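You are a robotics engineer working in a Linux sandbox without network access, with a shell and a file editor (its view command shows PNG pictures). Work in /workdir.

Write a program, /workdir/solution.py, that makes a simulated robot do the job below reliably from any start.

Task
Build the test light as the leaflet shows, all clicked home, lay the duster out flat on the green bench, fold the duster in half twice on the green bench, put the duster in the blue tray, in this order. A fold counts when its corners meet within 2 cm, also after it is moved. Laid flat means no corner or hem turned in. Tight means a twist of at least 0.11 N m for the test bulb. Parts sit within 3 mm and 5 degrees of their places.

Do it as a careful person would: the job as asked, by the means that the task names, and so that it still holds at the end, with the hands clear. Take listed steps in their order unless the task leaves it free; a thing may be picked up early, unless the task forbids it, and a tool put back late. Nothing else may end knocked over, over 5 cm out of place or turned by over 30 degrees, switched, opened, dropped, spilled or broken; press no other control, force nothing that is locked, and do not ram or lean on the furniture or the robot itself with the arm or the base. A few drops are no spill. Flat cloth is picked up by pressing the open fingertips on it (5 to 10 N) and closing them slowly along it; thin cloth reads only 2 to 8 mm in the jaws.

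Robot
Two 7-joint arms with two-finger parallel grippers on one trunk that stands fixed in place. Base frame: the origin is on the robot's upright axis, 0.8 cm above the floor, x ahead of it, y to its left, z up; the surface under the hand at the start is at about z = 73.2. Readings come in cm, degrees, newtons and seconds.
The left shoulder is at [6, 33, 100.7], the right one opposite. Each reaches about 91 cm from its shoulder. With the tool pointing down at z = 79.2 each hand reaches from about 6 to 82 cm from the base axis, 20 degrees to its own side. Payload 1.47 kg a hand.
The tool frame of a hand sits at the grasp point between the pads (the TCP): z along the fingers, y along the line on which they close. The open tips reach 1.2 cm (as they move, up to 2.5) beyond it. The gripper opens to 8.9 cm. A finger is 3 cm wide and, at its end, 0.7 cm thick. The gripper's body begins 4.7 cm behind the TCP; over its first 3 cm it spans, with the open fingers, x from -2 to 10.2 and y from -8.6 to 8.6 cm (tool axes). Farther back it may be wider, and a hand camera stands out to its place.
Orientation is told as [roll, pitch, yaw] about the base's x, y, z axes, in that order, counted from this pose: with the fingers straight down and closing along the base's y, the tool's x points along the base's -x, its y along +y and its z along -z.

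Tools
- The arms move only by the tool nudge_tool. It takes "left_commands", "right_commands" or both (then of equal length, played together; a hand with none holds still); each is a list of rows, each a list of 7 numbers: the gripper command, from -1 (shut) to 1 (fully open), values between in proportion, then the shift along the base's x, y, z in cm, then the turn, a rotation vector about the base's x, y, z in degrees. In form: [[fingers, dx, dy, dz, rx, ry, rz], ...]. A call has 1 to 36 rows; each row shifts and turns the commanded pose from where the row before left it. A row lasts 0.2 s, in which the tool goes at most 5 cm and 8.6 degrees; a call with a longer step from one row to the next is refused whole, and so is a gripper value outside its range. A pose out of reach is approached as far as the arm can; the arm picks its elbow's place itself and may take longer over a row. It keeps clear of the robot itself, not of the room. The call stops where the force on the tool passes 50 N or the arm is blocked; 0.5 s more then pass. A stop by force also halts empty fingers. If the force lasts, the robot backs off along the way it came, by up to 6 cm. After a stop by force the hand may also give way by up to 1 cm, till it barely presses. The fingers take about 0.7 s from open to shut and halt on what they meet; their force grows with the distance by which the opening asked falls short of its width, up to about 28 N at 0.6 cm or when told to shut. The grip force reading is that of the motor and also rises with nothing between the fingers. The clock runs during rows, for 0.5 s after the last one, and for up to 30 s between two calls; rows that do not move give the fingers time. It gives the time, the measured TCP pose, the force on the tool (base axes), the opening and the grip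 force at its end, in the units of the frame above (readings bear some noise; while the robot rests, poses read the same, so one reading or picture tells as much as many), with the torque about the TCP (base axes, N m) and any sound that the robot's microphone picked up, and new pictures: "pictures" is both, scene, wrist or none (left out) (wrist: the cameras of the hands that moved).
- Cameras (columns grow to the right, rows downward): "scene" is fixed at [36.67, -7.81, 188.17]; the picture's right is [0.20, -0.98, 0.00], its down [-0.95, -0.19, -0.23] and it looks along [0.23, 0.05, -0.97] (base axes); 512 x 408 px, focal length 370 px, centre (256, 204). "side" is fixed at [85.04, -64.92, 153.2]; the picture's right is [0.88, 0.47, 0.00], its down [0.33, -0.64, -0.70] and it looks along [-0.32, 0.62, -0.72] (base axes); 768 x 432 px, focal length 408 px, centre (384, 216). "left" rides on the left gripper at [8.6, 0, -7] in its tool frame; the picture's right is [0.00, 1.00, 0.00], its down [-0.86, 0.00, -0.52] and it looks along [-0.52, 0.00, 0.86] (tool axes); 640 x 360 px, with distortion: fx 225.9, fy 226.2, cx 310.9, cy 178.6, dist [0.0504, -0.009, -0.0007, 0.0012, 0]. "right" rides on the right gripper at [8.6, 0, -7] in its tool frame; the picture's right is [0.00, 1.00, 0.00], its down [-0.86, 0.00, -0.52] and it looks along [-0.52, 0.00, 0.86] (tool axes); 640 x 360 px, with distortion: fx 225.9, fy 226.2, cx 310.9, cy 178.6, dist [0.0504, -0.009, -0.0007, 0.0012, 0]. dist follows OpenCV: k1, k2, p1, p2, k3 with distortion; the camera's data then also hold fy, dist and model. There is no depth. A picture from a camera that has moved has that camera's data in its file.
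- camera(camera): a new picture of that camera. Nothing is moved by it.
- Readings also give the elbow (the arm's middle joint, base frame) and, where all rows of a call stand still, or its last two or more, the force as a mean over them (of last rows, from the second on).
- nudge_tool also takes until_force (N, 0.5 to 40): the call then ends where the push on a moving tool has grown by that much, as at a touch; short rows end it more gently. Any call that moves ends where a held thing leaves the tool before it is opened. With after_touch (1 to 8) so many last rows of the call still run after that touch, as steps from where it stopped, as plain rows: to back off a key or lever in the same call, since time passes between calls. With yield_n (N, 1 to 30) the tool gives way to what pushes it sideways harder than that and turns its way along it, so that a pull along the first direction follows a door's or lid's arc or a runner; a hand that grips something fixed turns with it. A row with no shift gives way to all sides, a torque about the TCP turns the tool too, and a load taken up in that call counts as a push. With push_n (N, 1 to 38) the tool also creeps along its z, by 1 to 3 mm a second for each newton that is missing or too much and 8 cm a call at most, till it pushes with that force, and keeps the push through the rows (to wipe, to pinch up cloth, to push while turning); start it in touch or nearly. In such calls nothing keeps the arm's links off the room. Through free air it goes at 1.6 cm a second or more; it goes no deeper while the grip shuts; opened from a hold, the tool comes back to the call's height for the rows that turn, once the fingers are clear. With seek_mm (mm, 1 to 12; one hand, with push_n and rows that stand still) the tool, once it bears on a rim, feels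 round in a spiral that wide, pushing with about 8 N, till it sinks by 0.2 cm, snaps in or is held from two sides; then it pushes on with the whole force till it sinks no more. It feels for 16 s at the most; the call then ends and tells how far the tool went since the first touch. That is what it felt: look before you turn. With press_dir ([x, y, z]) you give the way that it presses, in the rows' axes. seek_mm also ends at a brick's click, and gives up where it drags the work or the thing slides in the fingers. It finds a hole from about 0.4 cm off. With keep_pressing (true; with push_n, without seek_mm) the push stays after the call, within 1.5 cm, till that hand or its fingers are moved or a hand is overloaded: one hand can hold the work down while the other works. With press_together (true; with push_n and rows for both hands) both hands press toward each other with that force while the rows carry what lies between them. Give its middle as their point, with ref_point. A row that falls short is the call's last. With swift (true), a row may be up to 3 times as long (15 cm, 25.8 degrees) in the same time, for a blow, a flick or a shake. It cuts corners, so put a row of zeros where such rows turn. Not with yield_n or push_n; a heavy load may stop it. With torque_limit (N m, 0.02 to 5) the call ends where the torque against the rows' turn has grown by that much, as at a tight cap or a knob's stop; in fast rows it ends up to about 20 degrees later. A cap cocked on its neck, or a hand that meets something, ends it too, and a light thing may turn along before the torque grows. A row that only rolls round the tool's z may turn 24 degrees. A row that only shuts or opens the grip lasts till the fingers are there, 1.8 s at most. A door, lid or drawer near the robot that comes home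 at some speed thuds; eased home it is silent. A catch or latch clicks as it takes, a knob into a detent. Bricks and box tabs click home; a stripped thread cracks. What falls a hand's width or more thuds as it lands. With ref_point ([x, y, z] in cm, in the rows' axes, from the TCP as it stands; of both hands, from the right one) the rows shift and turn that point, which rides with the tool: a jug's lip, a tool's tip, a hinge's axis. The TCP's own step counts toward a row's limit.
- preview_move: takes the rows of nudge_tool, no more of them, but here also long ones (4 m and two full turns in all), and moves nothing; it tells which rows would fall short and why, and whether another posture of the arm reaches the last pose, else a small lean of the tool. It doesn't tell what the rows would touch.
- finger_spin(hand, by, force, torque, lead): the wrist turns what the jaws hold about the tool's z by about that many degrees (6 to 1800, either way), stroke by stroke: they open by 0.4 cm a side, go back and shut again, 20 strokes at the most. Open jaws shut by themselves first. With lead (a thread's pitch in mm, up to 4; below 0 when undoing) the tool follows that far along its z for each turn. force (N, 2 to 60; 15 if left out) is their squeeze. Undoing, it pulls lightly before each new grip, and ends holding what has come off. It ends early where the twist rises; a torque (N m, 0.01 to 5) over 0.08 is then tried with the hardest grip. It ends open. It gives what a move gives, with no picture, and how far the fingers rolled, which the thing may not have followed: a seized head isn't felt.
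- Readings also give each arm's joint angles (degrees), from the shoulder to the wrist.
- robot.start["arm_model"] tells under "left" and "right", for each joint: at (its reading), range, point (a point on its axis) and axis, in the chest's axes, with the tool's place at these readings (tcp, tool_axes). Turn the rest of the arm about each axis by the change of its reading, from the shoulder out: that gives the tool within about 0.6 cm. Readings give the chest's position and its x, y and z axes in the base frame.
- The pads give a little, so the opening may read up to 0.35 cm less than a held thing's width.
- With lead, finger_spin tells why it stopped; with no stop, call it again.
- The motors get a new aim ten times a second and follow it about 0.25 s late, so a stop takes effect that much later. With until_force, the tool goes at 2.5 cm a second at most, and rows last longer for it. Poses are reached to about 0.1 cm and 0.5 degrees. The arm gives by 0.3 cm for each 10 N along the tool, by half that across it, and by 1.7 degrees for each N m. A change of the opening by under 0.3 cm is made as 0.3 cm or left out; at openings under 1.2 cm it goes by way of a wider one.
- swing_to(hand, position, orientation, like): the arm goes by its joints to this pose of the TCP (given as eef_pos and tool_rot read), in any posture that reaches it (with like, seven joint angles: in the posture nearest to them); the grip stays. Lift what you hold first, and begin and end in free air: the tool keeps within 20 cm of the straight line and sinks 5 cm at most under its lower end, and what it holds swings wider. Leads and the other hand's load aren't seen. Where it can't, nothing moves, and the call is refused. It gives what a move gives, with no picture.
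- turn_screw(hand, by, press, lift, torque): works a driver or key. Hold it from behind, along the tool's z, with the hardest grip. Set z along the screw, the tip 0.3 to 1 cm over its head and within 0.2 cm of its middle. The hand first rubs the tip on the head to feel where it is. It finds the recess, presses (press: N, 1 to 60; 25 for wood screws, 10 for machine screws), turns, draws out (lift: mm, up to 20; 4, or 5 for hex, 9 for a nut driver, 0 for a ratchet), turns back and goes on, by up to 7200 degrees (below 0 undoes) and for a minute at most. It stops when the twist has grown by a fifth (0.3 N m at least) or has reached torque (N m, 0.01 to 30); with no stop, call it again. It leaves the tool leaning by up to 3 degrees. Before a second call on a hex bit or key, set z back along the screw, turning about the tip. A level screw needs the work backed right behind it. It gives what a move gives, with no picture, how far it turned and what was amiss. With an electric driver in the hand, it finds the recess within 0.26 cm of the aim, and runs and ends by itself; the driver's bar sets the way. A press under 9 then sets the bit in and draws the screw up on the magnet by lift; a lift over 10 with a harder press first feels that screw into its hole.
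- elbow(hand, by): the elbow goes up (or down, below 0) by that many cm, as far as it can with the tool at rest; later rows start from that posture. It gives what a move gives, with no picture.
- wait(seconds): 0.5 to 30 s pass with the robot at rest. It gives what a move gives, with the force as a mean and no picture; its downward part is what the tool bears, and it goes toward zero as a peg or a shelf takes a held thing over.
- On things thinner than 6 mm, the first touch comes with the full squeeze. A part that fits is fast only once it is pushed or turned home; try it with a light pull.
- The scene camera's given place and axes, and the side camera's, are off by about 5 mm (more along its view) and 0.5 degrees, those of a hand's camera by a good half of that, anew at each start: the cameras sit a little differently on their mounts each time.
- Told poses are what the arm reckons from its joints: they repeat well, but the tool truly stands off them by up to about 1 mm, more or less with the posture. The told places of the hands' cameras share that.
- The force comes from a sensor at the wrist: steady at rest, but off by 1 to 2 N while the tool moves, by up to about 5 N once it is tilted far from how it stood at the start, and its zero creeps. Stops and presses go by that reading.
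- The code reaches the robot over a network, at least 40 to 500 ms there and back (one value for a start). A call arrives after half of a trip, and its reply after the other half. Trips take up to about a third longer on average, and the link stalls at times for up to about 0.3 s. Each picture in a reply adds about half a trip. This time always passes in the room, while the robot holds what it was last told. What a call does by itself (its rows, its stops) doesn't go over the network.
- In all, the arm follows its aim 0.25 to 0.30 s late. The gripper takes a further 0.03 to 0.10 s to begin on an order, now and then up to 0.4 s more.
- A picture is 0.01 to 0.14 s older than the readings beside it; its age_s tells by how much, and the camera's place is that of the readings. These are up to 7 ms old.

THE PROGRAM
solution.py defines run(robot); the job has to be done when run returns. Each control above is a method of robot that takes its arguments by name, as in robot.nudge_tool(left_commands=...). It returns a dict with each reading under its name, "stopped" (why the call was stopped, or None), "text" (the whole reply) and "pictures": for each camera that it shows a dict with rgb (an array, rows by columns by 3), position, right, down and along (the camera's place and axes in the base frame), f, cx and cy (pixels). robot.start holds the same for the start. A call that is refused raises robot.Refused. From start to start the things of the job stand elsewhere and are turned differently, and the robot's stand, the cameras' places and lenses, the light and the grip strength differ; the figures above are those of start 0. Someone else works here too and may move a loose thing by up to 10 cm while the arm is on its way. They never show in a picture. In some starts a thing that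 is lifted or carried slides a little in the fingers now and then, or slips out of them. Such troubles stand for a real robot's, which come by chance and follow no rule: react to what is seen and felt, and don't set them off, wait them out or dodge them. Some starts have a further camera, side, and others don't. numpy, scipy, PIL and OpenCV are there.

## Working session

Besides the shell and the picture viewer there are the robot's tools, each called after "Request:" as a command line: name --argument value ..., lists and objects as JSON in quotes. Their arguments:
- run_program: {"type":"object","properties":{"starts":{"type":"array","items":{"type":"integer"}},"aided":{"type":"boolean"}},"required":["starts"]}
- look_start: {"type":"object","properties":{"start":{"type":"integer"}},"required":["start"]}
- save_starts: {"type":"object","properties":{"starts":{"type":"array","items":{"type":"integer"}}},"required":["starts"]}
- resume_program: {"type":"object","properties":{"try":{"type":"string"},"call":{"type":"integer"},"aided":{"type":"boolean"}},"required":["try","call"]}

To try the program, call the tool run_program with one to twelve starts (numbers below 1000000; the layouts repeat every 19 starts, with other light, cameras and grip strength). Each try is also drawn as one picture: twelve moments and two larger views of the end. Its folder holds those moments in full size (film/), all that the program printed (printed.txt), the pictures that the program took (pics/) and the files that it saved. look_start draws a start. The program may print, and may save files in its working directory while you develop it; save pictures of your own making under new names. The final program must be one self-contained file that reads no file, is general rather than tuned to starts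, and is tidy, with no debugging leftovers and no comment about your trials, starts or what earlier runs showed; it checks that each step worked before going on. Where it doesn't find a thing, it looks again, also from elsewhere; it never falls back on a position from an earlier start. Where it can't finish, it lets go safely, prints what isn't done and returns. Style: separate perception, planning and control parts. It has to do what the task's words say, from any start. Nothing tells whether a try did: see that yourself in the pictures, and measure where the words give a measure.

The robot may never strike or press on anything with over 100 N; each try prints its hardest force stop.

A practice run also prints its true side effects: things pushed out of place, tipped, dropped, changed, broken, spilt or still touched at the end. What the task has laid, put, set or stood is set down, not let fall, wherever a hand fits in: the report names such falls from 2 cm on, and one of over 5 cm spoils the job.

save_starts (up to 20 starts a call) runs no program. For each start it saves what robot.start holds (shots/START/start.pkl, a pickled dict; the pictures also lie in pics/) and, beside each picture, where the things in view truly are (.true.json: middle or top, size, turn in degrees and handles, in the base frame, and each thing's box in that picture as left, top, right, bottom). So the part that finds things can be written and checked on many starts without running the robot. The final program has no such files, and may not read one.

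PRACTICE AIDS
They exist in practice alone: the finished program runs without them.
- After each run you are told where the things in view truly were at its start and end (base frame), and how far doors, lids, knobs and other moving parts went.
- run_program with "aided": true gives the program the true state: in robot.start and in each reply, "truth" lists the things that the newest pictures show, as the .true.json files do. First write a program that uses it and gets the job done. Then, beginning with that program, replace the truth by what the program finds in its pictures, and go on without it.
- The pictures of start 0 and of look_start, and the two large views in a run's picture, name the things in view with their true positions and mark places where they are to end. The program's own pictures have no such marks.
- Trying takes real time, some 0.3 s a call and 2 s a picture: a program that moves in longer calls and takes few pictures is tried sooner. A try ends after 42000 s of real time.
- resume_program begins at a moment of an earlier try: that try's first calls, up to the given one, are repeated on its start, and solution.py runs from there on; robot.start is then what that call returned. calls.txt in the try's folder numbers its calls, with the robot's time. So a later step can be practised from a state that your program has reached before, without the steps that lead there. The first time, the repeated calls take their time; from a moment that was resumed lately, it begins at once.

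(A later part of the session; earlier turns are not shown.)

```bash
cd /workdir && python - <<'E'
import re
def sub(f,a,b,n=1):
    s=open(f).read(); assert s.count(a)>=1,(f,a); open(f,'w').write(s.replace(a,b) if n==0 else s.replace(a,b,n))
f='src/26_parts.py'
sub(f,'''    def __init__(self, part, views, known=()):
        """`known` are pieces of other things of the same colour, which don't count."""
        self.part, self.layers = part, []
        for view in views:
            counted = view.unhidden.copy()
            if len(known):
                counted *= cv2.erode(1 - view.silhouette(known, (0, 0, *counted.shape[::-1])), np.ones((4, 4)))
            own, green = view.colours[part.colour] * counted, view.colours["green"]
''','''    def __init__(self, part, views, alike=(), covers=()):
        """`alike` are pieces of other things that may look like the part; `covers` are pieces that may hide it."""
        self.part, self.layers = part, []
        for view in views:
            counted = view.unhidden * view.outside(alike)
            own, green = view.colours[part.colour] * counted, view.colours["green"]
            counted *= np.maximum(view.outside(covers), own + green > 0)
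''')
sub(f,'''        blobs = ndimage.gaussian_filter(share, 0.8 * radius / cell) - 1.5 * ndimage.gaussian_filter(share, 2 * radius / cell)
''','''        near, far = (ndimage.gaussian_filter(share, spread * radius / cell, mode="nearest") for spread in (0.8, 2))
        blobs = near - 1.5 * far
''')
sub(f,'[:6]]]','[:8]]]')
f='src/20_view.py'
sub(f,'''

def cut_out(''','''
    def outside(self, pieces, margin=2):
        """1 in all pixels that are clear of the convex pieces by the margin."""
        if not len(pieces):
            return np.ones_like(self.unhidden)
        covered = self.silhouette(pieces, (0, 0, *self.unhidden.shape[::-1]))
        return cv2.erode(1 - covered, np.ones((2 * margin + 1,) * 2))


def cut_out(''')
f='src/28_bench.py'
sub(f,'''        explained = cv2.dilate(view.silhouette(known, (0, 0, *view.unhidden.shape[::-1])), np.ones((7, 7)))
        layers.append(np.dstack([view.colours["green"], view.unhidden * explained, view.unhidden * (1 - explained)]))
''','''        clear = view.outside(known, 3)
        layers.append(np.dstack([view.colours["green"], view.unhidden * (1 - clear), view.unhidden * clear]))
''')
sub(f,'''    def pieces(self):
        fixed = [BOARD] + [piece for pieces in RIMS.values() for piece in pieces]
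        return fixed + [piece for part, pose in self.poses.items() for piece in part.at(pose)]

    def finder(self, part, views, among=None):
        alike = [other for other in (self.poses if among is None else among) if other.colour == part.colour]
        known = [piece for other in alike if other is not part for piece in other.at(self.poses[other])]
        return Finder(part, views, known + [piece for rim in RIMS.values() for piece in rim if part.colour == "pale"])
''','''    def pieces(self):
        return [BOARD] + RIM_PIECES + [piece for part, pose in self.poses.items() for piece in part.at(pose)]

    def finder(self, part, views):
        others = [(other.colour, piece) for other, pose in self.poses.items() if other is not part for piece in other.at(pose)]
        alike = RIM_PIECES + [piece for colour, piece in others if colour == part.colour]
        return Finder(part, views, alike, [piece for _, piece in others])
''')
sub(f,'self.finder(part, views, self.fitted)','self.finder(part, views)')
sub(f,'self.high[1] + 0.5)','self.high[1] - 0.5)')
f='src/10_models.py'
sub(f,'''BOARD_SKIN = skin([BOARD] + [piece for pieces in RIMS.values() for piece in pieces])
''','''RIM_PIECES = [piece for pieces in RIMS.values() for piece in pieces]
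BOARD_SKIN = skin([BOARD] + RIM_PIECES)
''')
E
cat > dev/ed.py <<'E'
def sub(f,a,b,n=1):
    f='/workdir/src/'+f if not '/' in f else f
    import glob; f=glob.glob(f+'*')[0]
    s=open(f).read(); assert s.count(a)>=1,(f,a); open(f,'w').write(s.replace(a,b) if n==0 else s.replace(a,b,n))
def block(f,start,end,new):
    """replace from the line holding `start` up to (not including) the text `end` (None: end of file)"""
    import glob; f=glob.glob('/workdir/src/'+f+'*')[0]
    s=open(f).read(); i=s.index(start); j=len(s) if end is None else s.index(end,i+len(start)); open(f,'w').write(s[:i]+new+s[j:])
E
./build.sh dev/trace.py dev/a1.py; cat > /tmp/q.py <<'E'
import sys; sys.path.insert(0,'dev'); from pv import *
def ps(p,P): return '%s t%.0f'%(p.middle(P),tilt_of(P))
for s,a,b,p in ((3,17,19,HOLDER),(0,17,19,HOLDER),(4,17,19,HOLDER),(16,17,19,HOLDER),(0,30,32,RING),(0,36,38,BULB),(0,38,40,BULB),(16,35,37,BULB)):
  V=[loadv(f) for f in sorted(glob.glob(f'runs/060_start{s}/v/*.pkl'))[a:b]]
  S=Scene.__new__(Scene); S.poses={q:q.seat for q in KIT[:KIT.index(p)]}
  f=S.finder(p,V); R,m=f.fit(p.middle(p.seat)); free=max((f.refine(f.refine(g),resting=False) for g in (p.seat,R)),key=f.overlap)
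  d=V[-1].d; print(s,ps(p,R),'q%.2f m%.2f'%(f.quality(R),m),ps(p,free),'q%.2f %.2f'%(f.quality(free),f.overlap(free)/f.overlap(R)),apply(inverse(d['frame']),d['truth'][TN[p]]['centre']))
E
python /tmp/q.py
```

```text
3 [0.2  5.36 4.2 ] t0 q0.75 m0.02 [0.03 5.27 4.36] t6 q0.77 1.01 [-0.    5.15  4.31]
0 [0.09 5.28 4.2 ] t0 q0.93 m0.02 [-0.16  5.14  4.51] t1 q0.92 1.01 [0.01 5.18 4.41]
4 [0.14 5.22 4.2 ] t0 q0.84 m0.03 [-0.11  5.14  4.46] t3 q0.85 1.01 [-0.06  5.28  4.27]
16 [0.19 5.1  4.2 ] t0 q0.90 m0.01 [0.1  5.14 4.27] t3 q0.89 1.00 [-0.06  5.18  4.38]
0 [0.77 5.89 3.1 ] t0 q0.20 m2.00 [-0.06  5.21  5.03] t2 q0.91 1.78 [0.01 5.18 4.91]
0 [1.3  6.12 6.09] t0 q-0.02 m0.43 [0.24 5.33 9.12] t11 q0.90 1.68 [0.01 5.18 8.81]
0 [1.23 6.31 6.09] t0 q0.12 m0.45 [0.06 5.47 8.44] t11 q0.96 1.55 [0.01 5.18 8.11]
16 [1.2  4.43 6.09] t0 q-0.21 m0.45 [-0.16  4.9   8.92] t13 q0.89 1.82 [-0.06  5.18  8.68]
```

```bash
cd /workdir && cat dev/ch.py | cut -c1-240; echo ------; cat dev/e6.py | cut -c1-240
```

```text
_TOP=[0]
def corners(F): return apply(inverse(F),TRUTH['duster']['own_corners'])
def save_top(im,tag):
    cv2.putText(im,tag,(3,345),0,0.45,(255,255,255),1); cv2.imwrite('top%02d.png'%_TOP[0],im); _TOP[0]+=1
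def top_image(v,c,half=22):
    k=176/half; P=at_height(grid(np.array(c)-half,np.array(c)+half-1/k,1/k),.2)
    im=v.sample(v.rgb,P)[::-1,::-1,::-1].copy(); return im,k
def survey(l,c,tag,H=40,half=22):
    if l.asked<8: l.move(raised(l.aim,1),opening=8.88)
    cand=[];cost=[]
    for da in range(-140,141,20):
        for ln in (18,10,0):
            a=l.outward(c)+da; R=attitude(a,heading(a)*ln); cand.append(pose_of(np.r_[c+heading(a)*H*np.tan(np.radians(18-ln)),H]-R@[8.56,0,-7],R)); cost.append(abs(da)/60+(18-ln)/5)
    cand=np.array(cand); q,ok=l.arm.solve(l.frame@cand); ok&=apply(inverse(l.frame),l.arm.chain(q)[1][:,3])[:,1]<55
    l.swing(cand[np.argmin(np.where(ok,cost,99))]); v=l.view(); keep(v,'top')
    im,k=top_image(v,c,half); C=corners(l.frame)
    for i,p in enumerate(C):
        o=(int((c[1]+half-p[1])*k),int((c[0]+half-p[0])*k)); cv2.circle(im,o,2,(0,0,255),1); cv2.putText(im,'%d'%i,(o[0]+5,o[1]),0,0.35,(255,0,0),1)
    save_top(im,'%s %s open %.2f'%(start_id(),tag,TRUTH['duster']['lies_open'])); log(tag,'t%.0f'%l.link.reading['clock'],TRUTH['duster']['lies_open'],C.round(1).tolist()); survey.v=v; return C
def snap(h,tag):
    v=h.view(); save_top(cv2.resize(v.rgb[::-1,::-1,::-1][80:230,254:404],(352,352),interpolation=cv2.INTER_CUBIC),tag+' w%.2f'%h.opening); log(tag,h.opening,corners(h.frame).round(1).tolist())
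def scene(L,F,c,tag):
    p=L.call('camera',camera='scene')['pictures']['scene']; v=View(p,inverse(F)@View.told_pose(p))
    save_top(cv2.resize(cv2.getRectSubPix(v.rgb[...,::-1].copy(),(200,200),tuple(v.project(c))),(352,352),interpolation=cv2.INTER_CUBIC),tag)
def both(hands,*stations,step=4.5,opening=None,**o):
    ways=[[h.aim] for h in hands]
    for st in stations:
        n=max(len(h.way(w[-1],p,step)) for h,w,p in zip(hands,ways,st))
        for h,w,p in zip(hands,ways,st): w+=h.way(w[-1],p,step,n)
    rows={}
    for h,w in zip(hands,ways): h.commanded=h.frame@w[-1]; rows[h.side+'_commands']=[h.row(a,b,opening) for a,b in zip(w,w[1:])]
    for i in range(0,len(ways[0])-1,36):
        x=hands[0].link.call('nudge_tool',**{k:v[i:i+36] for k,v in rows.items()},**o)
        if x['stopped']: raise Mishap(x['stopped'])
    if 'reach' in x['text']: log(extra(x)[:200])
    return x
def facing(h,p,closing):
    a=bearing(closing)+90
    return a if abs(wrap(a-h.outward(p)))<=90 else a+180
def pinch(h,p,R,w,push=6,n=5):
    h.move(tipp([*p,5],R,w),tipp([*p,.5],R,w),opening=w)
    h.fingers(w,w,*np.linspace(w,1.2,n),0,0,push_n=push); log('pinch',h.side,h.opening,h.pose[:3,3]-[*p,0])
def lift(h,dz): h.move(raised(h.aim,dz))
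def easy(h,p,az,w=0,lean=(0,0)):
    out=heading(h.outward(p)); cand=np.array([tipp(p,attitude(az,np.array(lean)+out*a),w) for a in sorted(range(-40,61,5),key=abs)])
    ok=h.arm.solve(h.frame@cand)[1]
    if not ok.any(): raise Mishap('no pose %s'%p)
    return cand[np.argmax(ok)]
def slide(h,p,d,push=5,w=1.5,step=1.2,az=None,z=.6):
    p=np.array(p[:2],float); d=np.array(d,float)
    if az is None: az=facing(h,p,[d[1],-d[0]])
    P=easy(h,[*p,z],az,w); t=time.time()
    h.move(raised(P,6),P,opening=w); n=int(np.ceil(length(d)/step))
    x=h.play([h.row(np.eye(4),np.eye(4))]*3+[h.row(np.eye(4),pose_of([*d/n,0]))]*n,push_n=push)
    log('slide',h.pose[:3,3]-P[:3,3],h.read('wrist_force'),'%.0f'%(time.time()-t),x['stopped']); h.move(raised(h.pose,7))
CELL=.25
def cloth_mask(v,c,half=27):
    P=grid(np.array(c)-half,np.array(c)+half,CELL); hsv=cv2.cvtColor(v.sample(v.rgb,at_height(P,.3)),cv2.COLOR_RGB2HSV)
    m=(hsv[...,0]>17)&(hsv[...,0]<33)&(hsv[...,1]>140); m=ndimage.binary_opening(m); lab,n=ndimage.label(m)
    return P,ndimage.binary_fill_holes(lab==np.argmax(np.bincount(lab.ravel())[1:])+1)
def ready(l,r):
    r.swing(easy(r,[*(r.shoulder[:2]+heading(-10)*38),24],-10)); l.move(pose_of([-8,22,24],l.pose[:3,:3])); l.swing(easy(l,[-8,22,22],l.outward([-8,22])))
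def sorted_corners(F):
    C=corners(F)[:,:2]; c=C.mean(0)
    return [C[np.argmax((C-c)@s)] for s in((-1,1),(-1,-1),(1,1),(1,-1))]  # NL NR FL FR
def peek(h,p,az,lean,dist,tag,crop=130):
    """oblique close look at p; the camera stands on side az of it"""
    R=attitude(az,-heading(az)*lean); d=R@unit([-.35,0,.94]); P=pose_of(np.array(p)-d*dist-R@[8.56,0,-7],R)
    if h.asked<8: h.move(raised(h.aim,.5),opening=8.88)
    h.swing(P); v=h.view(); keep(v,'peek')
    save_top(cv2.resize(cv2.getRectSubPix(v.rgb[...,::-1].copy(),(2*crop,2*crop),tuple(v.project(p)))[::-1,::-1],(352,352),interpolation=cv2.INTER_CUBIC),tag)

def pinch2(hs,ps,Rs,w,push=6,n=5):
    both(hs,[tipp([*p,5],R,w) for p,R in zip(ps,Rs)],[tipp([*p,.4+1.5*abs(R[2,0])],R,w) for p,R in zip(ps,Rs)],opening=w)
    ws=[w,w,*np.linspace(w,1.2,n),0]
    x=hs[0].link.call('nudge_tool',**{h.side+'_commands':[h.row(np.eye(4),np.eye(4),v) for v in ws] for h in hs},push_n=push)
    for h in hs: h.commanded=None
    log('pinch',[(h.opening,h.read('wrist_force')[2]) for h in hs])
def fold1(L,l,r,F,depth=1.3,inset=3.2,over=0,sweep=3,low=.8,w=3.5,lean=0):
    NL,NR,FL,FR=sorted_corners(F); hs=(l,r)
    along=unit(FL+FR-NL-NR); across=unit(NL-NR+FL-FR); az=bearing(along)
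    p=[NL+along*(depth-1.5)-across*inset,NR+along*(depth-1.5)+across*inset]
    q=[FL+along*over-across*inset,FR+along*over+across*inset]
    for h,a in zip(hs,p): h.swing(easy(h,[*a,16],az))
    pinch2(hs,p,[attitude(az,along*lean)]*2,w)
    st=[]
    for t in np.linspace(0,1,9)[1:]:
        s=(1-np.cos(np.pi*t))/2; z=low*s+9.5*np.sin(np.pi*t)
        st.append([easy(h,[*(a+(b-a)*s),z],az) for h,a,b in zip(hs,p,q)])
    both(hs,*st[:1],step=2.5); snap(l,'up'); both(hs,*st[1:],step=2.5)
    snap(l,'end')
    both(hs,st[-1],st[-1],opening=w); snap(l,'open')
    both(hs,[easy(h,[*(b+along*sweep),low],az,w) for h,b in zip(hs,q)],step=1); snap(l,'swept')
    both(hs,[easy(h,[*(b+along*sweep),8],az,w) for h,b in zip(hs,q)],[easy(h,[*(b-along*4),16],az,w) for h,b in zip(hs,q)])
    r.swing(easy(r,[*(r.shoulder[:2]+heading(-10)*38),24],-10))
    return (NL+NR+3*FL+3*FR)/8
def zfold(L,hs,F,ps,along,azs,ends,depth=1.9,w=3.5,run=19,hang=24.5,see=True,low=.6):
    """ps pinch points; ends(): the bottom edge's places under each hand"""
    for h,a,b in zip(hs,ps,azs): h.swing(easy(h,[*a,16],b))
    pinch2(hs,ps,[easy(h,[*a,0],b)[:3,:3] for h,a,b in zip(hs,ps,azs)],w)
    at=lambda s,z:[easy(h,[*(a+along*s),z],b) for h,a,b in zip(hs,ps,azs)]
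    c=np.mean(ps,0)+along*8
    both(hs,at(0,3),at(2,12),at(1,hang+1.5),step=3)
    if see: sideview(L,F,[*c,10],'hang')
    both(hs,at(7,hang-1.2),at(13,hang-5),at(run,hang-13),step=2)
    if see: sideview(L,F,[*c,10],'laid')
    both(hs,at(run-4,8),at(run-9,4.5),step=2)
    snap(hs[0],'back'); qs=[e+along*depth for e in ends()]
    both(hs,[easy(h,[*q,2.5],b) for h,q,b in zip(hs,qs,azs)],step=2); snap(hs[0],'over'); qs=[e+along*depth for e in ends()]
    both(hs,[easy(h,[*q,low],b) for h,q,b in zip(hs,qs,azs)],step=2)
    L.call('nudge_tool',**{h.side+'_commands':[h.row(np.eye(4),np.eye(4),v) for v in(1.3,2.5,4,5)] for h in hs})
    for h in hs: h.commanded=None
    snap(hs[0],'open')
    both(hs,[easy(h,[*q,8],b,w) for h,q,b in zip(hs,qs,azs)],[easy(h,[*q,16],b,w) for h,q,b in zip(hs,qs,azs)])
def sideview(L,F,c,tag):
    p=L.call('camera',camera='side')['pictures']['side']; v=View(p,inverse(F)@View.told_pose(p))
    save_top(cv2.resize(cv2.getRectSubPix(v.rgb[...,::-1].copy(),(180,180),tuple(v.project(c))),(352,352),interpolation=cv2.INTER_CUBIC),tag); log(tag,corners(F).round(1).tolist())
def park(r): r.swing(easy(r,[*(r.shoulder[:2]+heading(-10)*38),24],-10))
def midfold(L,hs,F,ps,along,azs,w=4.5,hang=12,run=15,lean=30,push=6,see=True):
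    for h,a,b in zip(hs,ps,azs): h.swing(easy(h,[*a,14],b))
    for k in range(4):
        pinch2(hs,[p+along*(0,.4,-.4,0)[k] for p in ps],[easy(h,[*a,0],b)[:3,:3] for h,a,b in zip(hs,ps,azs)],w,push=push,n=7)
        if all(.1<h.opening<.62 for h in hs): break
        snap(hs[0],'bad')
        for h in hs: h.fingers(1.3,2.2,3.3,w,push_n=3); h.move(raised(h.pose,3))
    at=lambda s,z,k=0:[easy(h,[*(a+along*s),z],b,lean=-along*lean*k) for h,a,b in zip(hs,ps,azs)]
    c=np.mean(ps,0); s0=-6
    both(hs,at(0,2),step=2); snap(hs[0],'up')
    both(hs,at(0,hang-2),at(0,hang+1.5),at(s0,hang+1.5),step=2.5)
    if see: sideview(L,F,[*c,8],'hang')
    both(hs,at(s0+4,hang-.8),at(s0+8,hang-3.5,.3),at(s0+run-3,4,.7),at(s0+run,1,1),step=1.5)
    snap(hs[0],'laid')
    L.call('nudge_tool',**{h.side+'_commands':[h.row(np.eye(4),pose_of([*along*.5,.3]),v) for v in(1.3,2.2,3,3,3,3)] for h in hs})
    for h in hs: h.commanded=None
    snap(hs[0],'open'); both(hs,at(s0+run+4,10))
def grab(h,p,az,inward,w=3.2,gap=.3,push=6,thick=.6):
    """trapped-edge pinch at edge point p"""
    for k,ww in enumerate((w,w+.55,w-.5,w+1.1)):
        a=p+inward*(ww/2-gap); R=easy(h,[*a,0],az)[:3,:3]
        pinch2((h,),[a],[R],ww,push=push)
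        if .1<h.opening<thick: return a
        snap(h,'bad'); h.fingers(1.3,2.2,ww,push_n=3); h.move(raised(h.pose,3))
    raise Mishap('no pinch')
def flip(L,h,F,p,along,az,target,w=3.2,lean=38,short=2.2,low=1.2,see=True):
    h.swing(easy(h,[*p,14],az)); a=grab(h,p,az,along,w); b=target()-along*short
    st=[]
    for t in np.linspace(0,1,9)[1:]:
        s=(1-np.cos(np.pi*t))/2; z=low*s+9.5*np.sin(np.pi*t)
        st.append(easy(h,[*(a+(b-a)*s),z],az,lean=-along*lean*np.clip(1.6*t-.5,0,1)))
    h.move(*st[:4],step=2.5)
    if see: sideview(L,F,[*(a+b)/2,5],'mid')
    h.move(*st[4:],step=2); snap(h,'end')
    h.play([h.row(np.eye(4),pose_of([*along*.7,.35]),v) for v in(1.3,1.6,1.6,1.6,1.6,1.6)]); h.commanded=None; snap(h,'open'); lift(h,10)
def packet(l,F):
    c=corners(F).mean(0)[:2] if l.view() else 0; survey(l,c+[6,-6],'start',H=26,half=12); _TOP[0]-=1; P,m=cloth_mask(survey.v,c+[6,-6],12)
    B=cv2.boxPoints(cv2.minAreaRect(P[m].astype(np.float32))); c=B.mean(0); M=(B+np.roll(B,1,0))/2; e=M[np.argmin(M[:,1])]; v=unit(c-e); return c,np.array([v[1],-v[0]]),v
def carry(L,l,F,a,inward,w,push,hang):
    az=bearing(inward)-90
    l.swing(easy(l,[*a,14],az))
    for k in range(4):
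        pinch2((l,),[a+inward*(0,.55,.25,.8)[k]],[attitude(az)],w,push=push,n=7)
        if .4<l.opening<.8: break
        snap(l,'bad'); l.fingers(*np.linspace(1.3,w,6),push_n=push); l.move(raised(l.pose,3)); snap(l,'undone')
    l.move(easy(l,[*a,2],az),step=2); snap(l,'up'); l.move(easy(l,[*a+inward*2,hang+5],az),step=2.5); snap(l,'hang')
    T=apply(inverse(F),TRUTH['blue tray']['top'])[:2]; d=-np.round(inward); az=bearing(d)+90; at=lambda s,z:easy(l,[*(T+d*s),z+.4],az)
    l.move(at(-6,hang+5),step=3); l.move(at(-6,hang+.7),at(-2,hang-1.2),at(2,hang*.4),at(3.5,.6),step=1.5); snap(l,'laid')
    l.fingers(1.3,2.5,3.5,4.5,w+1); snap(l,'open'); lift(l,10); survey(l,T,'tray',H=26,half=12)
------
def run(robot):
    L,l,r,F=rig(robot); c=np.array([-2,28.]); ready(l,r); tag='start'
    for k in range(13):
        survey(l,c,tag); P,m=cloth_mask(survey.v,c)
        if k==12: break
        s=np.array([(1,1),(-1,-1),(1,-1),(-1,1)][k%4]); d=unit(s)
        disc=(length(grid([-2.5]*2,[2.5]*2,CELL))<=2.5).astype(np.float32); fill=cv2.filter2D(m.astype(np.float32),-1,disc/disc.sum())
        rim=m&~ndimage.binary_erosion(m); p=P[rim][np.argmax(P[rim]@d+(.5-fill[rim])*20)]
        near=P[m&(length(P-p)<3)].mean(0); q=p+unit(near-p)*1.2
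        goal=c+s*[17,13.5]
        if length(goal-q)<1: continue
        slide(l,q,goal-q,push=4,step=2,z=.4); tag='%s'%s
```

```bash
cd /workdir && python - <<'E'
import sys; sys.path.insert(0,'dev'); from ed import *
block('60','''    def path(self, start''','''    def row(''','')
block('60','''    def play(self, rows''','''    def nudge(''','''    def move(self, *stations, **options):
        return Team(self).move(*([station] for station in stations), **options)

    def fingers(self, *openings, **options):
        return Team(self).fingers(*openings, **options)

''')
sub('60','return self.play([self.row(np.eye(4), step)] * count, **options)','return Team(self).play([[self.row(np.eye(4), step)]] * count, **options)')
sub('60','''class Hand:
''','''class Team:
    """One hand, or both in step. Stations and rows are lists with an entry for each hand."""

    def __init__(self, *hands):
        self.hands, self.link = hands, hands[0].link

    def play(self, rows, **options):
        """Plays the rows, and tells why they were stopped, if they were."""
        for first in range(0, len(rows), 36):
            commands = {f"{hand.side}_commands": list(own) for hand, own in zip(self.hands, zip(*rows[first:first + 36]))}
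            stop = self.link.call("nudge_tool", **commands, **options)["stopped"]
            for hand in self.hands if stop or "push_n" in options else ():
                hand.commanded = None
            if stop:
                return stop
        return ""

    def move(self, *stations, opening=None, step=4.5, **options):
        """Sets the opening, then moves straight through the stations. An unasked stop is a mishap.

        The move goes on if a held thing seems to be lost, since that is also felt when the fingertips leave a surface.
        """
        for _ in range(4):
            path = [[hand.aim for hand in self.hands]] * (1 + any(opening not in (None, hand.asked) for hand in self.hands))
            for station in stations:
                legs = list(zip(self.hands, path[-1], station))
                count = max(len(hand.way(start, end, step)) for hand, start, end in legs)
                path += zip(*(hand.way(start, end, step, count) for hand, start, end in legs))
            for hand, end in zip(self.hands, path[-1]):
                hand.commanded = hand.frame @ end
            stop = self.play([[hand.row(start, end, opening) for hand, start, end in zip(self.hands, *pair)]
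                              for pair in zip(path, path[1:])], **options)
            if "left the tool" not in stop:
                break
            misses = length(np.array(path)[..., :3, 3] - [hand.pose[:3, 3] for hand in self.hands]).sum(1)
            stations = path[np.argmin(misses[:-1]) + 1:]
        if stop and not ("until_force" in options and "asked" in stop):
            raise Mishap(stop)
        return stop

    def fingers(self, *openings, shift=(0, 0, 0), **options):
        """Drives the fingers through the openings, a row each, and shifts the hands by so much in each row."""
        for hand in self.hands if any(shift) else ():
            hand.commanded = None
        return self.play([[hand.row(np.eye(4), pose_of(shift), opening) for hand in self.hands] for opening in openings], **options)


class Hand:
''')
sub('60','''        self.swing(down, posture)
        if not''','''        try:
            self.swing(down, posture)
        except Refusal:
            straight = self.arm.follow(self.read("joint angles"), self.frame @ np.array(self.way(up, down, 2)))
            if not space.passable(self, straight, self.opening, 2, load):
                raise
            self.move(down)
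            if length((self.pose - down)[:3, 3]) > 1:
                raise
        if not''')
sub('60','raise Mishap(f"{name} was refused','raise Refusal(f"{name} was refused')
sub('00','''def unit(v)''','''class Refusal(Mishap):
    """The robot refused a call and moved nothing."""


def unit(v)''')
block('60','''    def touch(self''','''    def bear(''','''    def touch(self, pose, beyond, doubt=np.inf, force=3.0, step=0.2):
        """Goes down slowly to the pose and a little beyond, and tells how far above the pose something was touched.

        The force reading wavers in motion, so a touch more than `doubt` above the pose counts only if it repeats.
        """
        before = np.inf
        while True:
            self.move(raised(pose, -beyond), step=step, until_force=force)
            height = self.pose[2, 3] - pose[2, 3]
            if height < doubt or height > before - 0.1:
                return height
            before = height

''')
sub('60','change = np.clip(force - felt[2], -18, 9)','change = np.clip(force - felt[2], -18, 9 if felt[2] < 16 else 4)')

f='75'
sub(f,'hand.touch(raised(start, -0.3))','hand.touch(start, 0.3, 0.3)')
sub(f,'hand.touch(pick, force=5, step=0.5) > 0.3','hand.touch(pick, 0, 0.3, force=5, step=0.5) > 0.3')
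sub(f,'return hand.touch(raised(press, -0.6)) - 0.6','return hand.touch(press, 0.6, 0.3)')
block(f,'''        hand = self.hand
        height = hand.touch(raised(place, -1)''','''    def secure(''','''        hand, enough = self.hand, 0.36 + 0.4 * (part.seat_depth > 1)
        height = hand.touch(place, 1, 0.3, force=2.5)
        if not into_seat:
            return height < 1.2
        for spiral in (4, 8):
            if height > enough:
                hand.fingers(0, 0, 0, push_n=10, seek_mm=spiral, press_dir=[0, 0, -1])
                before, height = height, hand.pose[2, 3] - place[2, 3]
                if before - height > 0.5 * part.seat_depth:
                    return True
        return height < enough

''')
block(f,'''    def screw_in(self)''','''    def centre_bulb(''','''    def screw_in(self):
        """Turns the bulb stroke by stroke until it resists a firm twist, with the holder's catch shut."""
        hand = self.hand
        globe = apply(BULB.seat, UP * GLOBE_HEIGHT)
        globe[2] = min(globe[2], apply(self.scene.poses[BULB], UP * GLOBE_HEIGHT)[2])
        stroke = plan_stroke(self.scene.space(without=[BULB]), hand, globe)
        middle = stroke[len(stroke) // 2]
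        self.centre_bulb(globe, stroke)
        for _ in range(1100 // (8 * len(stroke)) + 5):
            self.grip_bulb(globe, stroke[0], 16)
            height, angle = hand.pose[2, 3], 8 * (len(stroke) - 1)
            stop = hand.nudge(-UP * BULB_PITCH * angle / 360, -UP * angle, len(stroke) - 1, torque_limit=0.08)
            globe[2] = max(globe[2] - height + hand.pose[2, 3], TIGHT_BULB[2, 3] + GLOBE_HEIGHT)
            self.release_bulb()
            if "torque" in stop and self.tighten(globe, middle):
                break
        else:
            raise Mishap("it doesn't get tight")
        hand.move(raised(hand.pose, 2), step=1.5)
        proud = self.feel_top(BULB, TIGHT_BULB)
        hand.move(raised(hand.pose, 2), step=1.5)
        if proud > 0.3:
            raise Mishap("it is tight before it is home")

    def tighten(self, globe, rotation):
        """Whether the bulb takes a firm twist. Turning it may spring the holder's catch, which is then shut again."""
        self.scene.poses[BULB] = TIGHT_BULB
        for _ in range(4):
            if self.catch_is_sprung():
                self.latch_holder(globe, rotation)
            twist = self.wring(globe, rotation)
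            if not self.catch_is_sprung():
                return twist >= FIRM_TWIST
        return False

    def catch_is_sprung(self):
        return [sound for sound in self.sounds if sound in ("snap", "pop")][-1:] == ["pop"]

''')
block(f,'''    def wring(self''','''    def latch_holder(''','''    def wring(self, globe, rotation):
        """Turns the bulb on in small steps until it resists firmly, and tells the twist that it took."""
        self.grip_bulb(globe, rotation, 16)
        for _ in range(12):
            self.hand.nudge(twist=-UP * 2)
            twist = self.hand.twist
            if twist >= FIRM_TWIST:
                break
        self.release_bulb()
        return twist

''')
sub(f,'''"""Turning the bulb may spring the holder's catch. It clicks again once it is eased up and pressed down."""''','''"""The holder clicks again once it is eased up and pressed down by the bulb."""''')
sub('10','''BULB_PITCH = 0.36
''','''BULB_PITCH = 0.36
FIRM_TWIST = 0.22  # N m, twice what counts as tight.
''')
block(f,'''    def fit(self, part)''','''    def back_off(''','''    def fit(self, part):
        failures = 0
        for _ in range(16):
            try:
                self.locate(part)
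                if is_in_seat(part, self.scene.poses[part]) and (failures < 2 or part is BULB):
                    failures += 1
                    self.hand = self.cell.use(self.main)
                    self.secure(part)
                    self.scene.fitted.append(part)
                    return
                self.advance(part)
                failures = 0
            except Mishap as mishap:
                print(f"{part.name}: {mishap}; looking again")
                self.back_off()
        raise Failure(f"the {part.name} can't be fitted")

''')
block(f,'''    def is_in_seat(self''','''    def advance(''','')
sub(f,'''            resting, margin = finder.fit(middle)
''','''            if is_in_seat(part, pose):
                seated = finder.refine(pose, resting=False, stride=0.2)
                if is_in_seat(part, seated) and finder.quality(seated) > 0.6:
                    self.scene.poses[part] = seated
                    return True
            resting, margin = finder.fit(middle)
''')
sub('10','''def rim(part, wall)''','''def is_in_seat(part, pose):
    """Whether the part stands in its seat, be it clicked home or not."""
    point = UP * (GLOBE_HEIGHT if part is BULB else part.size[2] / 2)
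    offset = apply(pose, point) - apply(part.seat, point)
    if part is BULB:
        return length(offset[:2]) < 1.6 and abs(offset[2]) < 1.2
    return length(offset[:2]) < 0.35 and abs(offset[2]) < 0.55 and tilt_of(pose) < 14


def rim(part, wall)''')
sub('75','hand.bear(42, until=clicked)','hand.bear(41, until=clicked)')
E
grep -n "\.play(\|\"stopped\"\]\|\.path(" src/*.py dev/fake.py | cut -c1-140; cat fk.sh; cat dev/fake.py | cut -c1-220
```

```text
src/60_hand.py:34:            stop = self.link.call("nudge_tool", **commands, **options)["stopped"]
src/60_hand.py:54:            stop = self.play([[hand.row(start, end, opening) for hand, start, end in zip(self.hands, *pair)]
src/60_hand.py:68:        return self.play([[hand.row(np.eye(4), pose_of(shift), opening) for hand in self.hands] for opening in openings], 
src/60_hand.py:140:        return Team(self).play([[self.row(np.eye(4), step)]] * count, **options)
src/60_hand.py:148:        if reply["stopped"]:
src/60_hand.py:149:            raise Mishap(reply["stopped"])
#!/bin/bash
cd /workdir; export OMP_NUM_THREADS=1 OPENBLAS_NUM_THREADS=1; (python dev/fake.py $1 > /tmp/a.txt 2>&1 &  python dev/fake.py $2 > /tmp/b.txt 2>&1; wait); cat /tmp/a.txt /tmp/b.txt | sed 's/@[-0-9,]*//g; s/r0>0/./g; s/l0>0/,/g; s/[rl]61>29/S/g; s/[rl]57>33/S/g; s/st280.0//; s/  */ /g' | cut -c1-400 | head -50
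import sys; sys.path.insert(0,'dev'); from pv import *
class Fake:
    class Refused(Exception): pass
    def __init__(s,k):
        s.start=pickle.load(open(f'shots/{k}/start.pkl','rb')); s.r=dict(s.start,stopped=None,text=''); s.arm={h:Arm(s.start,h) for h in('left','right')}
    def setq(s,h,q):
        T=s.arm[h].chain(q[None])[0][0]; s.r=dict(s.r); s.r[h+'_joint angles']=q; s.r[h+'_eef_pos']=T[:3,3]; s.r[h+'_tool_rot']=Rotation.from_matrix(T[:3,:3]@TOOL_DOWN).as_euler('xyz',degrees=True)
    def nudge_tool(s,**k):
        for h in s.arm:
            if h+'_commands' in k:
                q=np.array(s.r[h+'_joint angles']); T=s.arm[h].chain(q[None])[0][0]
                for r in k[h+'_commands']:
                    assert length(r[1:4])<=5 and length(r[4:])<=8.6,r
                    T=pose_of(T[:3,3]+r[1:4],turn(r[4:])@T[:3,:3]); Q,ok=s.arm[h].refine(q[None],T[None],8); q=Q[0]
                    if not ok[0]: print('    !! row infeasible',h,q.round(0))
                s.setq(h,q); s.r[h+'_gripper_width']=(r[0]+1)*4.44
        return s.r
    def swing_to(s,hand,position,orientation,like):
        T=pose_of(position,Rotation.from_euler('xyz',orientation,degrees=True).as_matrix()@TOOL_DOWN); s.setq(hand,s.arm[hand].refine(np.array([like]),T[None],8)[0][0]); return s.r
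    def wait(s,seconds): return s.r
def world(k):
    R=Fake(k); L=Link(R); C=Workcell(L); T=shot_truth(k); F=true_frame(T)
    for h in C.hands: h.frame=F; h.is_calibrated=True; h.view=lambda:None
    S=C.scene=Scene.__new__(Scene); S.low=np.array([-22,-60.]); S.high=np.array([47,68.]); S.fitted=[]
    S.poses={p:true_pose(p,T,F) for p in KIT if TN[p] in T}
    c=apply(inverse(F),T['duster']['corners']); c=c.mean(0)+(c-c.mean(0))*.9; c=np.r_[at_height(c,0),at_height(c.mean(0)+(c-c.mean(0))*.6,6)]
    S.clutter=skin([np.r_[box((-20,-40,0),(11,-18.5,3.8)),box((-14,-40,0),(5,-24.5,6.6))],box((-13,45,0),(7,65,7)),slab(4.4,4.4,0,4)+[12.3,5.3,0],c,np.r_[box((24,-20,0),(34,26,7)),box((31,-20,7),(34,26,27))]],.9)
    if BULB in S.poses and tilt_of(S.poses[BULB])>40:
        tr=S.space([BULB]).tree; m=BULB.middle(S.poses[BULB]); S.poses[BULB]=max((BULB.resting(m,y,80) for y in range(0,360,5)),key=lambda P:min(np.sort(tr.query(apply(P,BULB.skin))[0])[:20].mean(),1)+np.random.rand()*.0
    if k in (1,3,4,8,16,17): S.update(calibrated(k)[0][:7],(-30,-26),(24,32))
    return C,T,F
def walk(C,tag):
    B=Builder(C); S=C.scene; out=[]; t0=time.time()
    for h in (C.right,C.left): C.park(h)
    h=C.use(B.main); top=BOARD[1::2]; o=h.outward((0,0))
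    for distance, roll, side, slant in ((29,-40,0,0),(28, 40, 180, 0.35), (17, 110, 90, 0.5), (17, 55, 180, 0.5), (17, 0, 0, 0),(17, -55, -90, 0.5), (17, -110, 180, 0.5)): C.look(h, top, distance, at_height(heading(o + s
    for x,y in((-11,-9),(-11,15),(12,15),(12,-9)): C.look(h,slab(20, 30, 0, 1) + (x, y, 0),27)
    for p in KIT:
        if p not in S.poses: S.poses[p]=p.seat; continue
        s=p.name.split()[-1][:4]+':'
        for i in range(6):
            m=p.middle(S.poses[p])
            for h in (B.hand,C.other(B.hand)):
                t=time.time(); tr=TransferPlanner(S,h,p).plan(B.main); t=time.time()-t
                if tr: break
                s+='none(%.0fs) '%t
            if not tr:
                d=plan_drag(S,B.hand,p)
                if d is None: s+='STUCK%s '%m.round(1); break
                s+='drag '; S.poses[p]=shifted(S.poses[p],(d[1]-d[0])[:3,3]*.6); continue
            B.hand=C.use(h)
            for d in (UP,at_height(S.poses[p][:3,2],1),at_height(-S.poses[p][:3,2],1)): C.look(h,slab(*[p.size.max() + 1] * 2, -1, 1) + m,12.5+p.size.max()*.7,d)
            pick,place=tr.start@tr.grip,tr.goal@tr.grip; h.travel(S.space(),raised(pick,3.5),tr.opening); h.move(pick); h.fingers(tr.width); h.move(raised(pick,3.5))
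            h.travel(S.space([p]),raised(place,p.seat_depth*tr.into_seat+1.5),load=apply(inverse(tr.grip),p.skin[::4])); h.move(place); h.fingers(tr.width+.9); h.move(raised(place,3.5)); S.poses[p]=tr.goal
            s+='%s%d>%d%s%s '%(h.side[0],180-tilt_of(pick)+.5,180-tilt_of(place)+.5,'' if tr.into_seat else '@%d,%d'%tuple(tr.goal[:2,3]),'(%.0fs)'%t if t>2 else '')
            if tr.into_seat: break
        h=B.hand=C.use(B.main); S.poses[p]=TIGHT_BULB if p is BULB else p.seat
        if p is BULB:
            st=plan_stroke(S.space([p]),h,np.array([0,5.2,10.3])); s+='st%d/%d '%(len(st)*8,180-tilt_of(st[0])); h.travel(S.space(),globe_grip(np.array([0,5.2,10.5]),st[-1]),8)
        if p is not RING:
            P=plan_press(S.space([p],False),h,apply(S.poses[p],UP*p.size[2]),0); h.travel(S.space(),raised(P,2),0); h.move(P); h.move(raised(P,2.5))
            if tilt_of(P)<179: s+='p%d '%(180.5-tilt_of(P))
        out.append(s)
    print(tag,'%.0fs'%(time.time()-t0),*out,flush=True)
_r=Space.route
def route(self,hand,goal,opening,load=None):
    try: return _r(self,hand,goal,opening,load)
    except Mishap:
        q=hand.arm.solve(hand.frame @ goal[None])[0][0]
        print(hand.aim[:3,3],hand.read('joint angles').round(0),goal[:3,3],q.round(0),np.array([w[0] for w in self.ways_up(hand, hand.aim, hand.read("joint angles"), hand.opening, load)]),np.array([w[0] for w in self.way
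Space.route=route
def shuffle(C,seed):
    rng=np.random.default_rng(seed); S=C.scene; S.poses={}
    for p in KIT:
        tr=S.space().tree
        while 1:
            xy=rng.uniform((-19,-21),(21,23)); P=p.resting(xy,rng.uniform(0,360),80 if p is BULB else 90 if p in KIT[4:] else 0); q=apply(P,p.skin)
            if support(q).max()==0 and min(tr.query(q+[0,0,z])[0].min() for z in(0,2,4,6))>.3 and min(length(xy-h.shoulder[:2]) for h in C.hands)<77: break
        S.poses[p]=P
if __name__=='__main__':
    import traceback
    for k in map(int,sys.argv[1:]):
        try:
            C=world(k%19)[0]
            if k>18: shuffle(C,k)
            walk(C,k)
        except (Mishap,Failure) as e: print(k,repr(e),[(f.name,f.lineno) for f in traceback.extract_tb(e.__traceback__)][1:],flush=True)
```

```bash
cd /workdir && ./build.sh dev/trace.py dev/a1.py && ./fk.sh "0 3" "16 7"
cat > lg.sh <<'E'
#!/bin/bash
# short digest of a run's logs
for d in /workdir/runs/$1_*; do echo "== $(basename $d) $(grep STATE $d/log.txt | awk '{printf "%s%s ",$3,$4}')"; grep -v "bear #\|STATE\|inspect.*True\| plan\| took\| over\| set True 1\|heard: snap\|survey\|cal #\| feel\|^  File\|^    [a-z~^]" $d/log.txt | cut -c1-${2:-150} | head -${3:-14}; done
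E
chmod +x lg.sh
```

```text
0 21s hold:. ring:. bulb:r24>56 swit:r8>8 brid:. S . term:r8>8 S . neon:S . 
3 28s hold:r8>8 p8 ring:. bulb:r62>21(4s) st168/8 p8 swit:r8>8(4s) brid:S . term:r16>16 S . neon:. S . 
16 31s hold:, ring:, bulb:l37>54(4s) swit:l8>8 brid:l16>16(4s) S , term:l33>33 S , neon:l16>16 S , 
7 30s hold:. ring:. bulb:r30>55(4s) swit:r8>8(4s) brid:. S . term:. S . neon:. S . 
```

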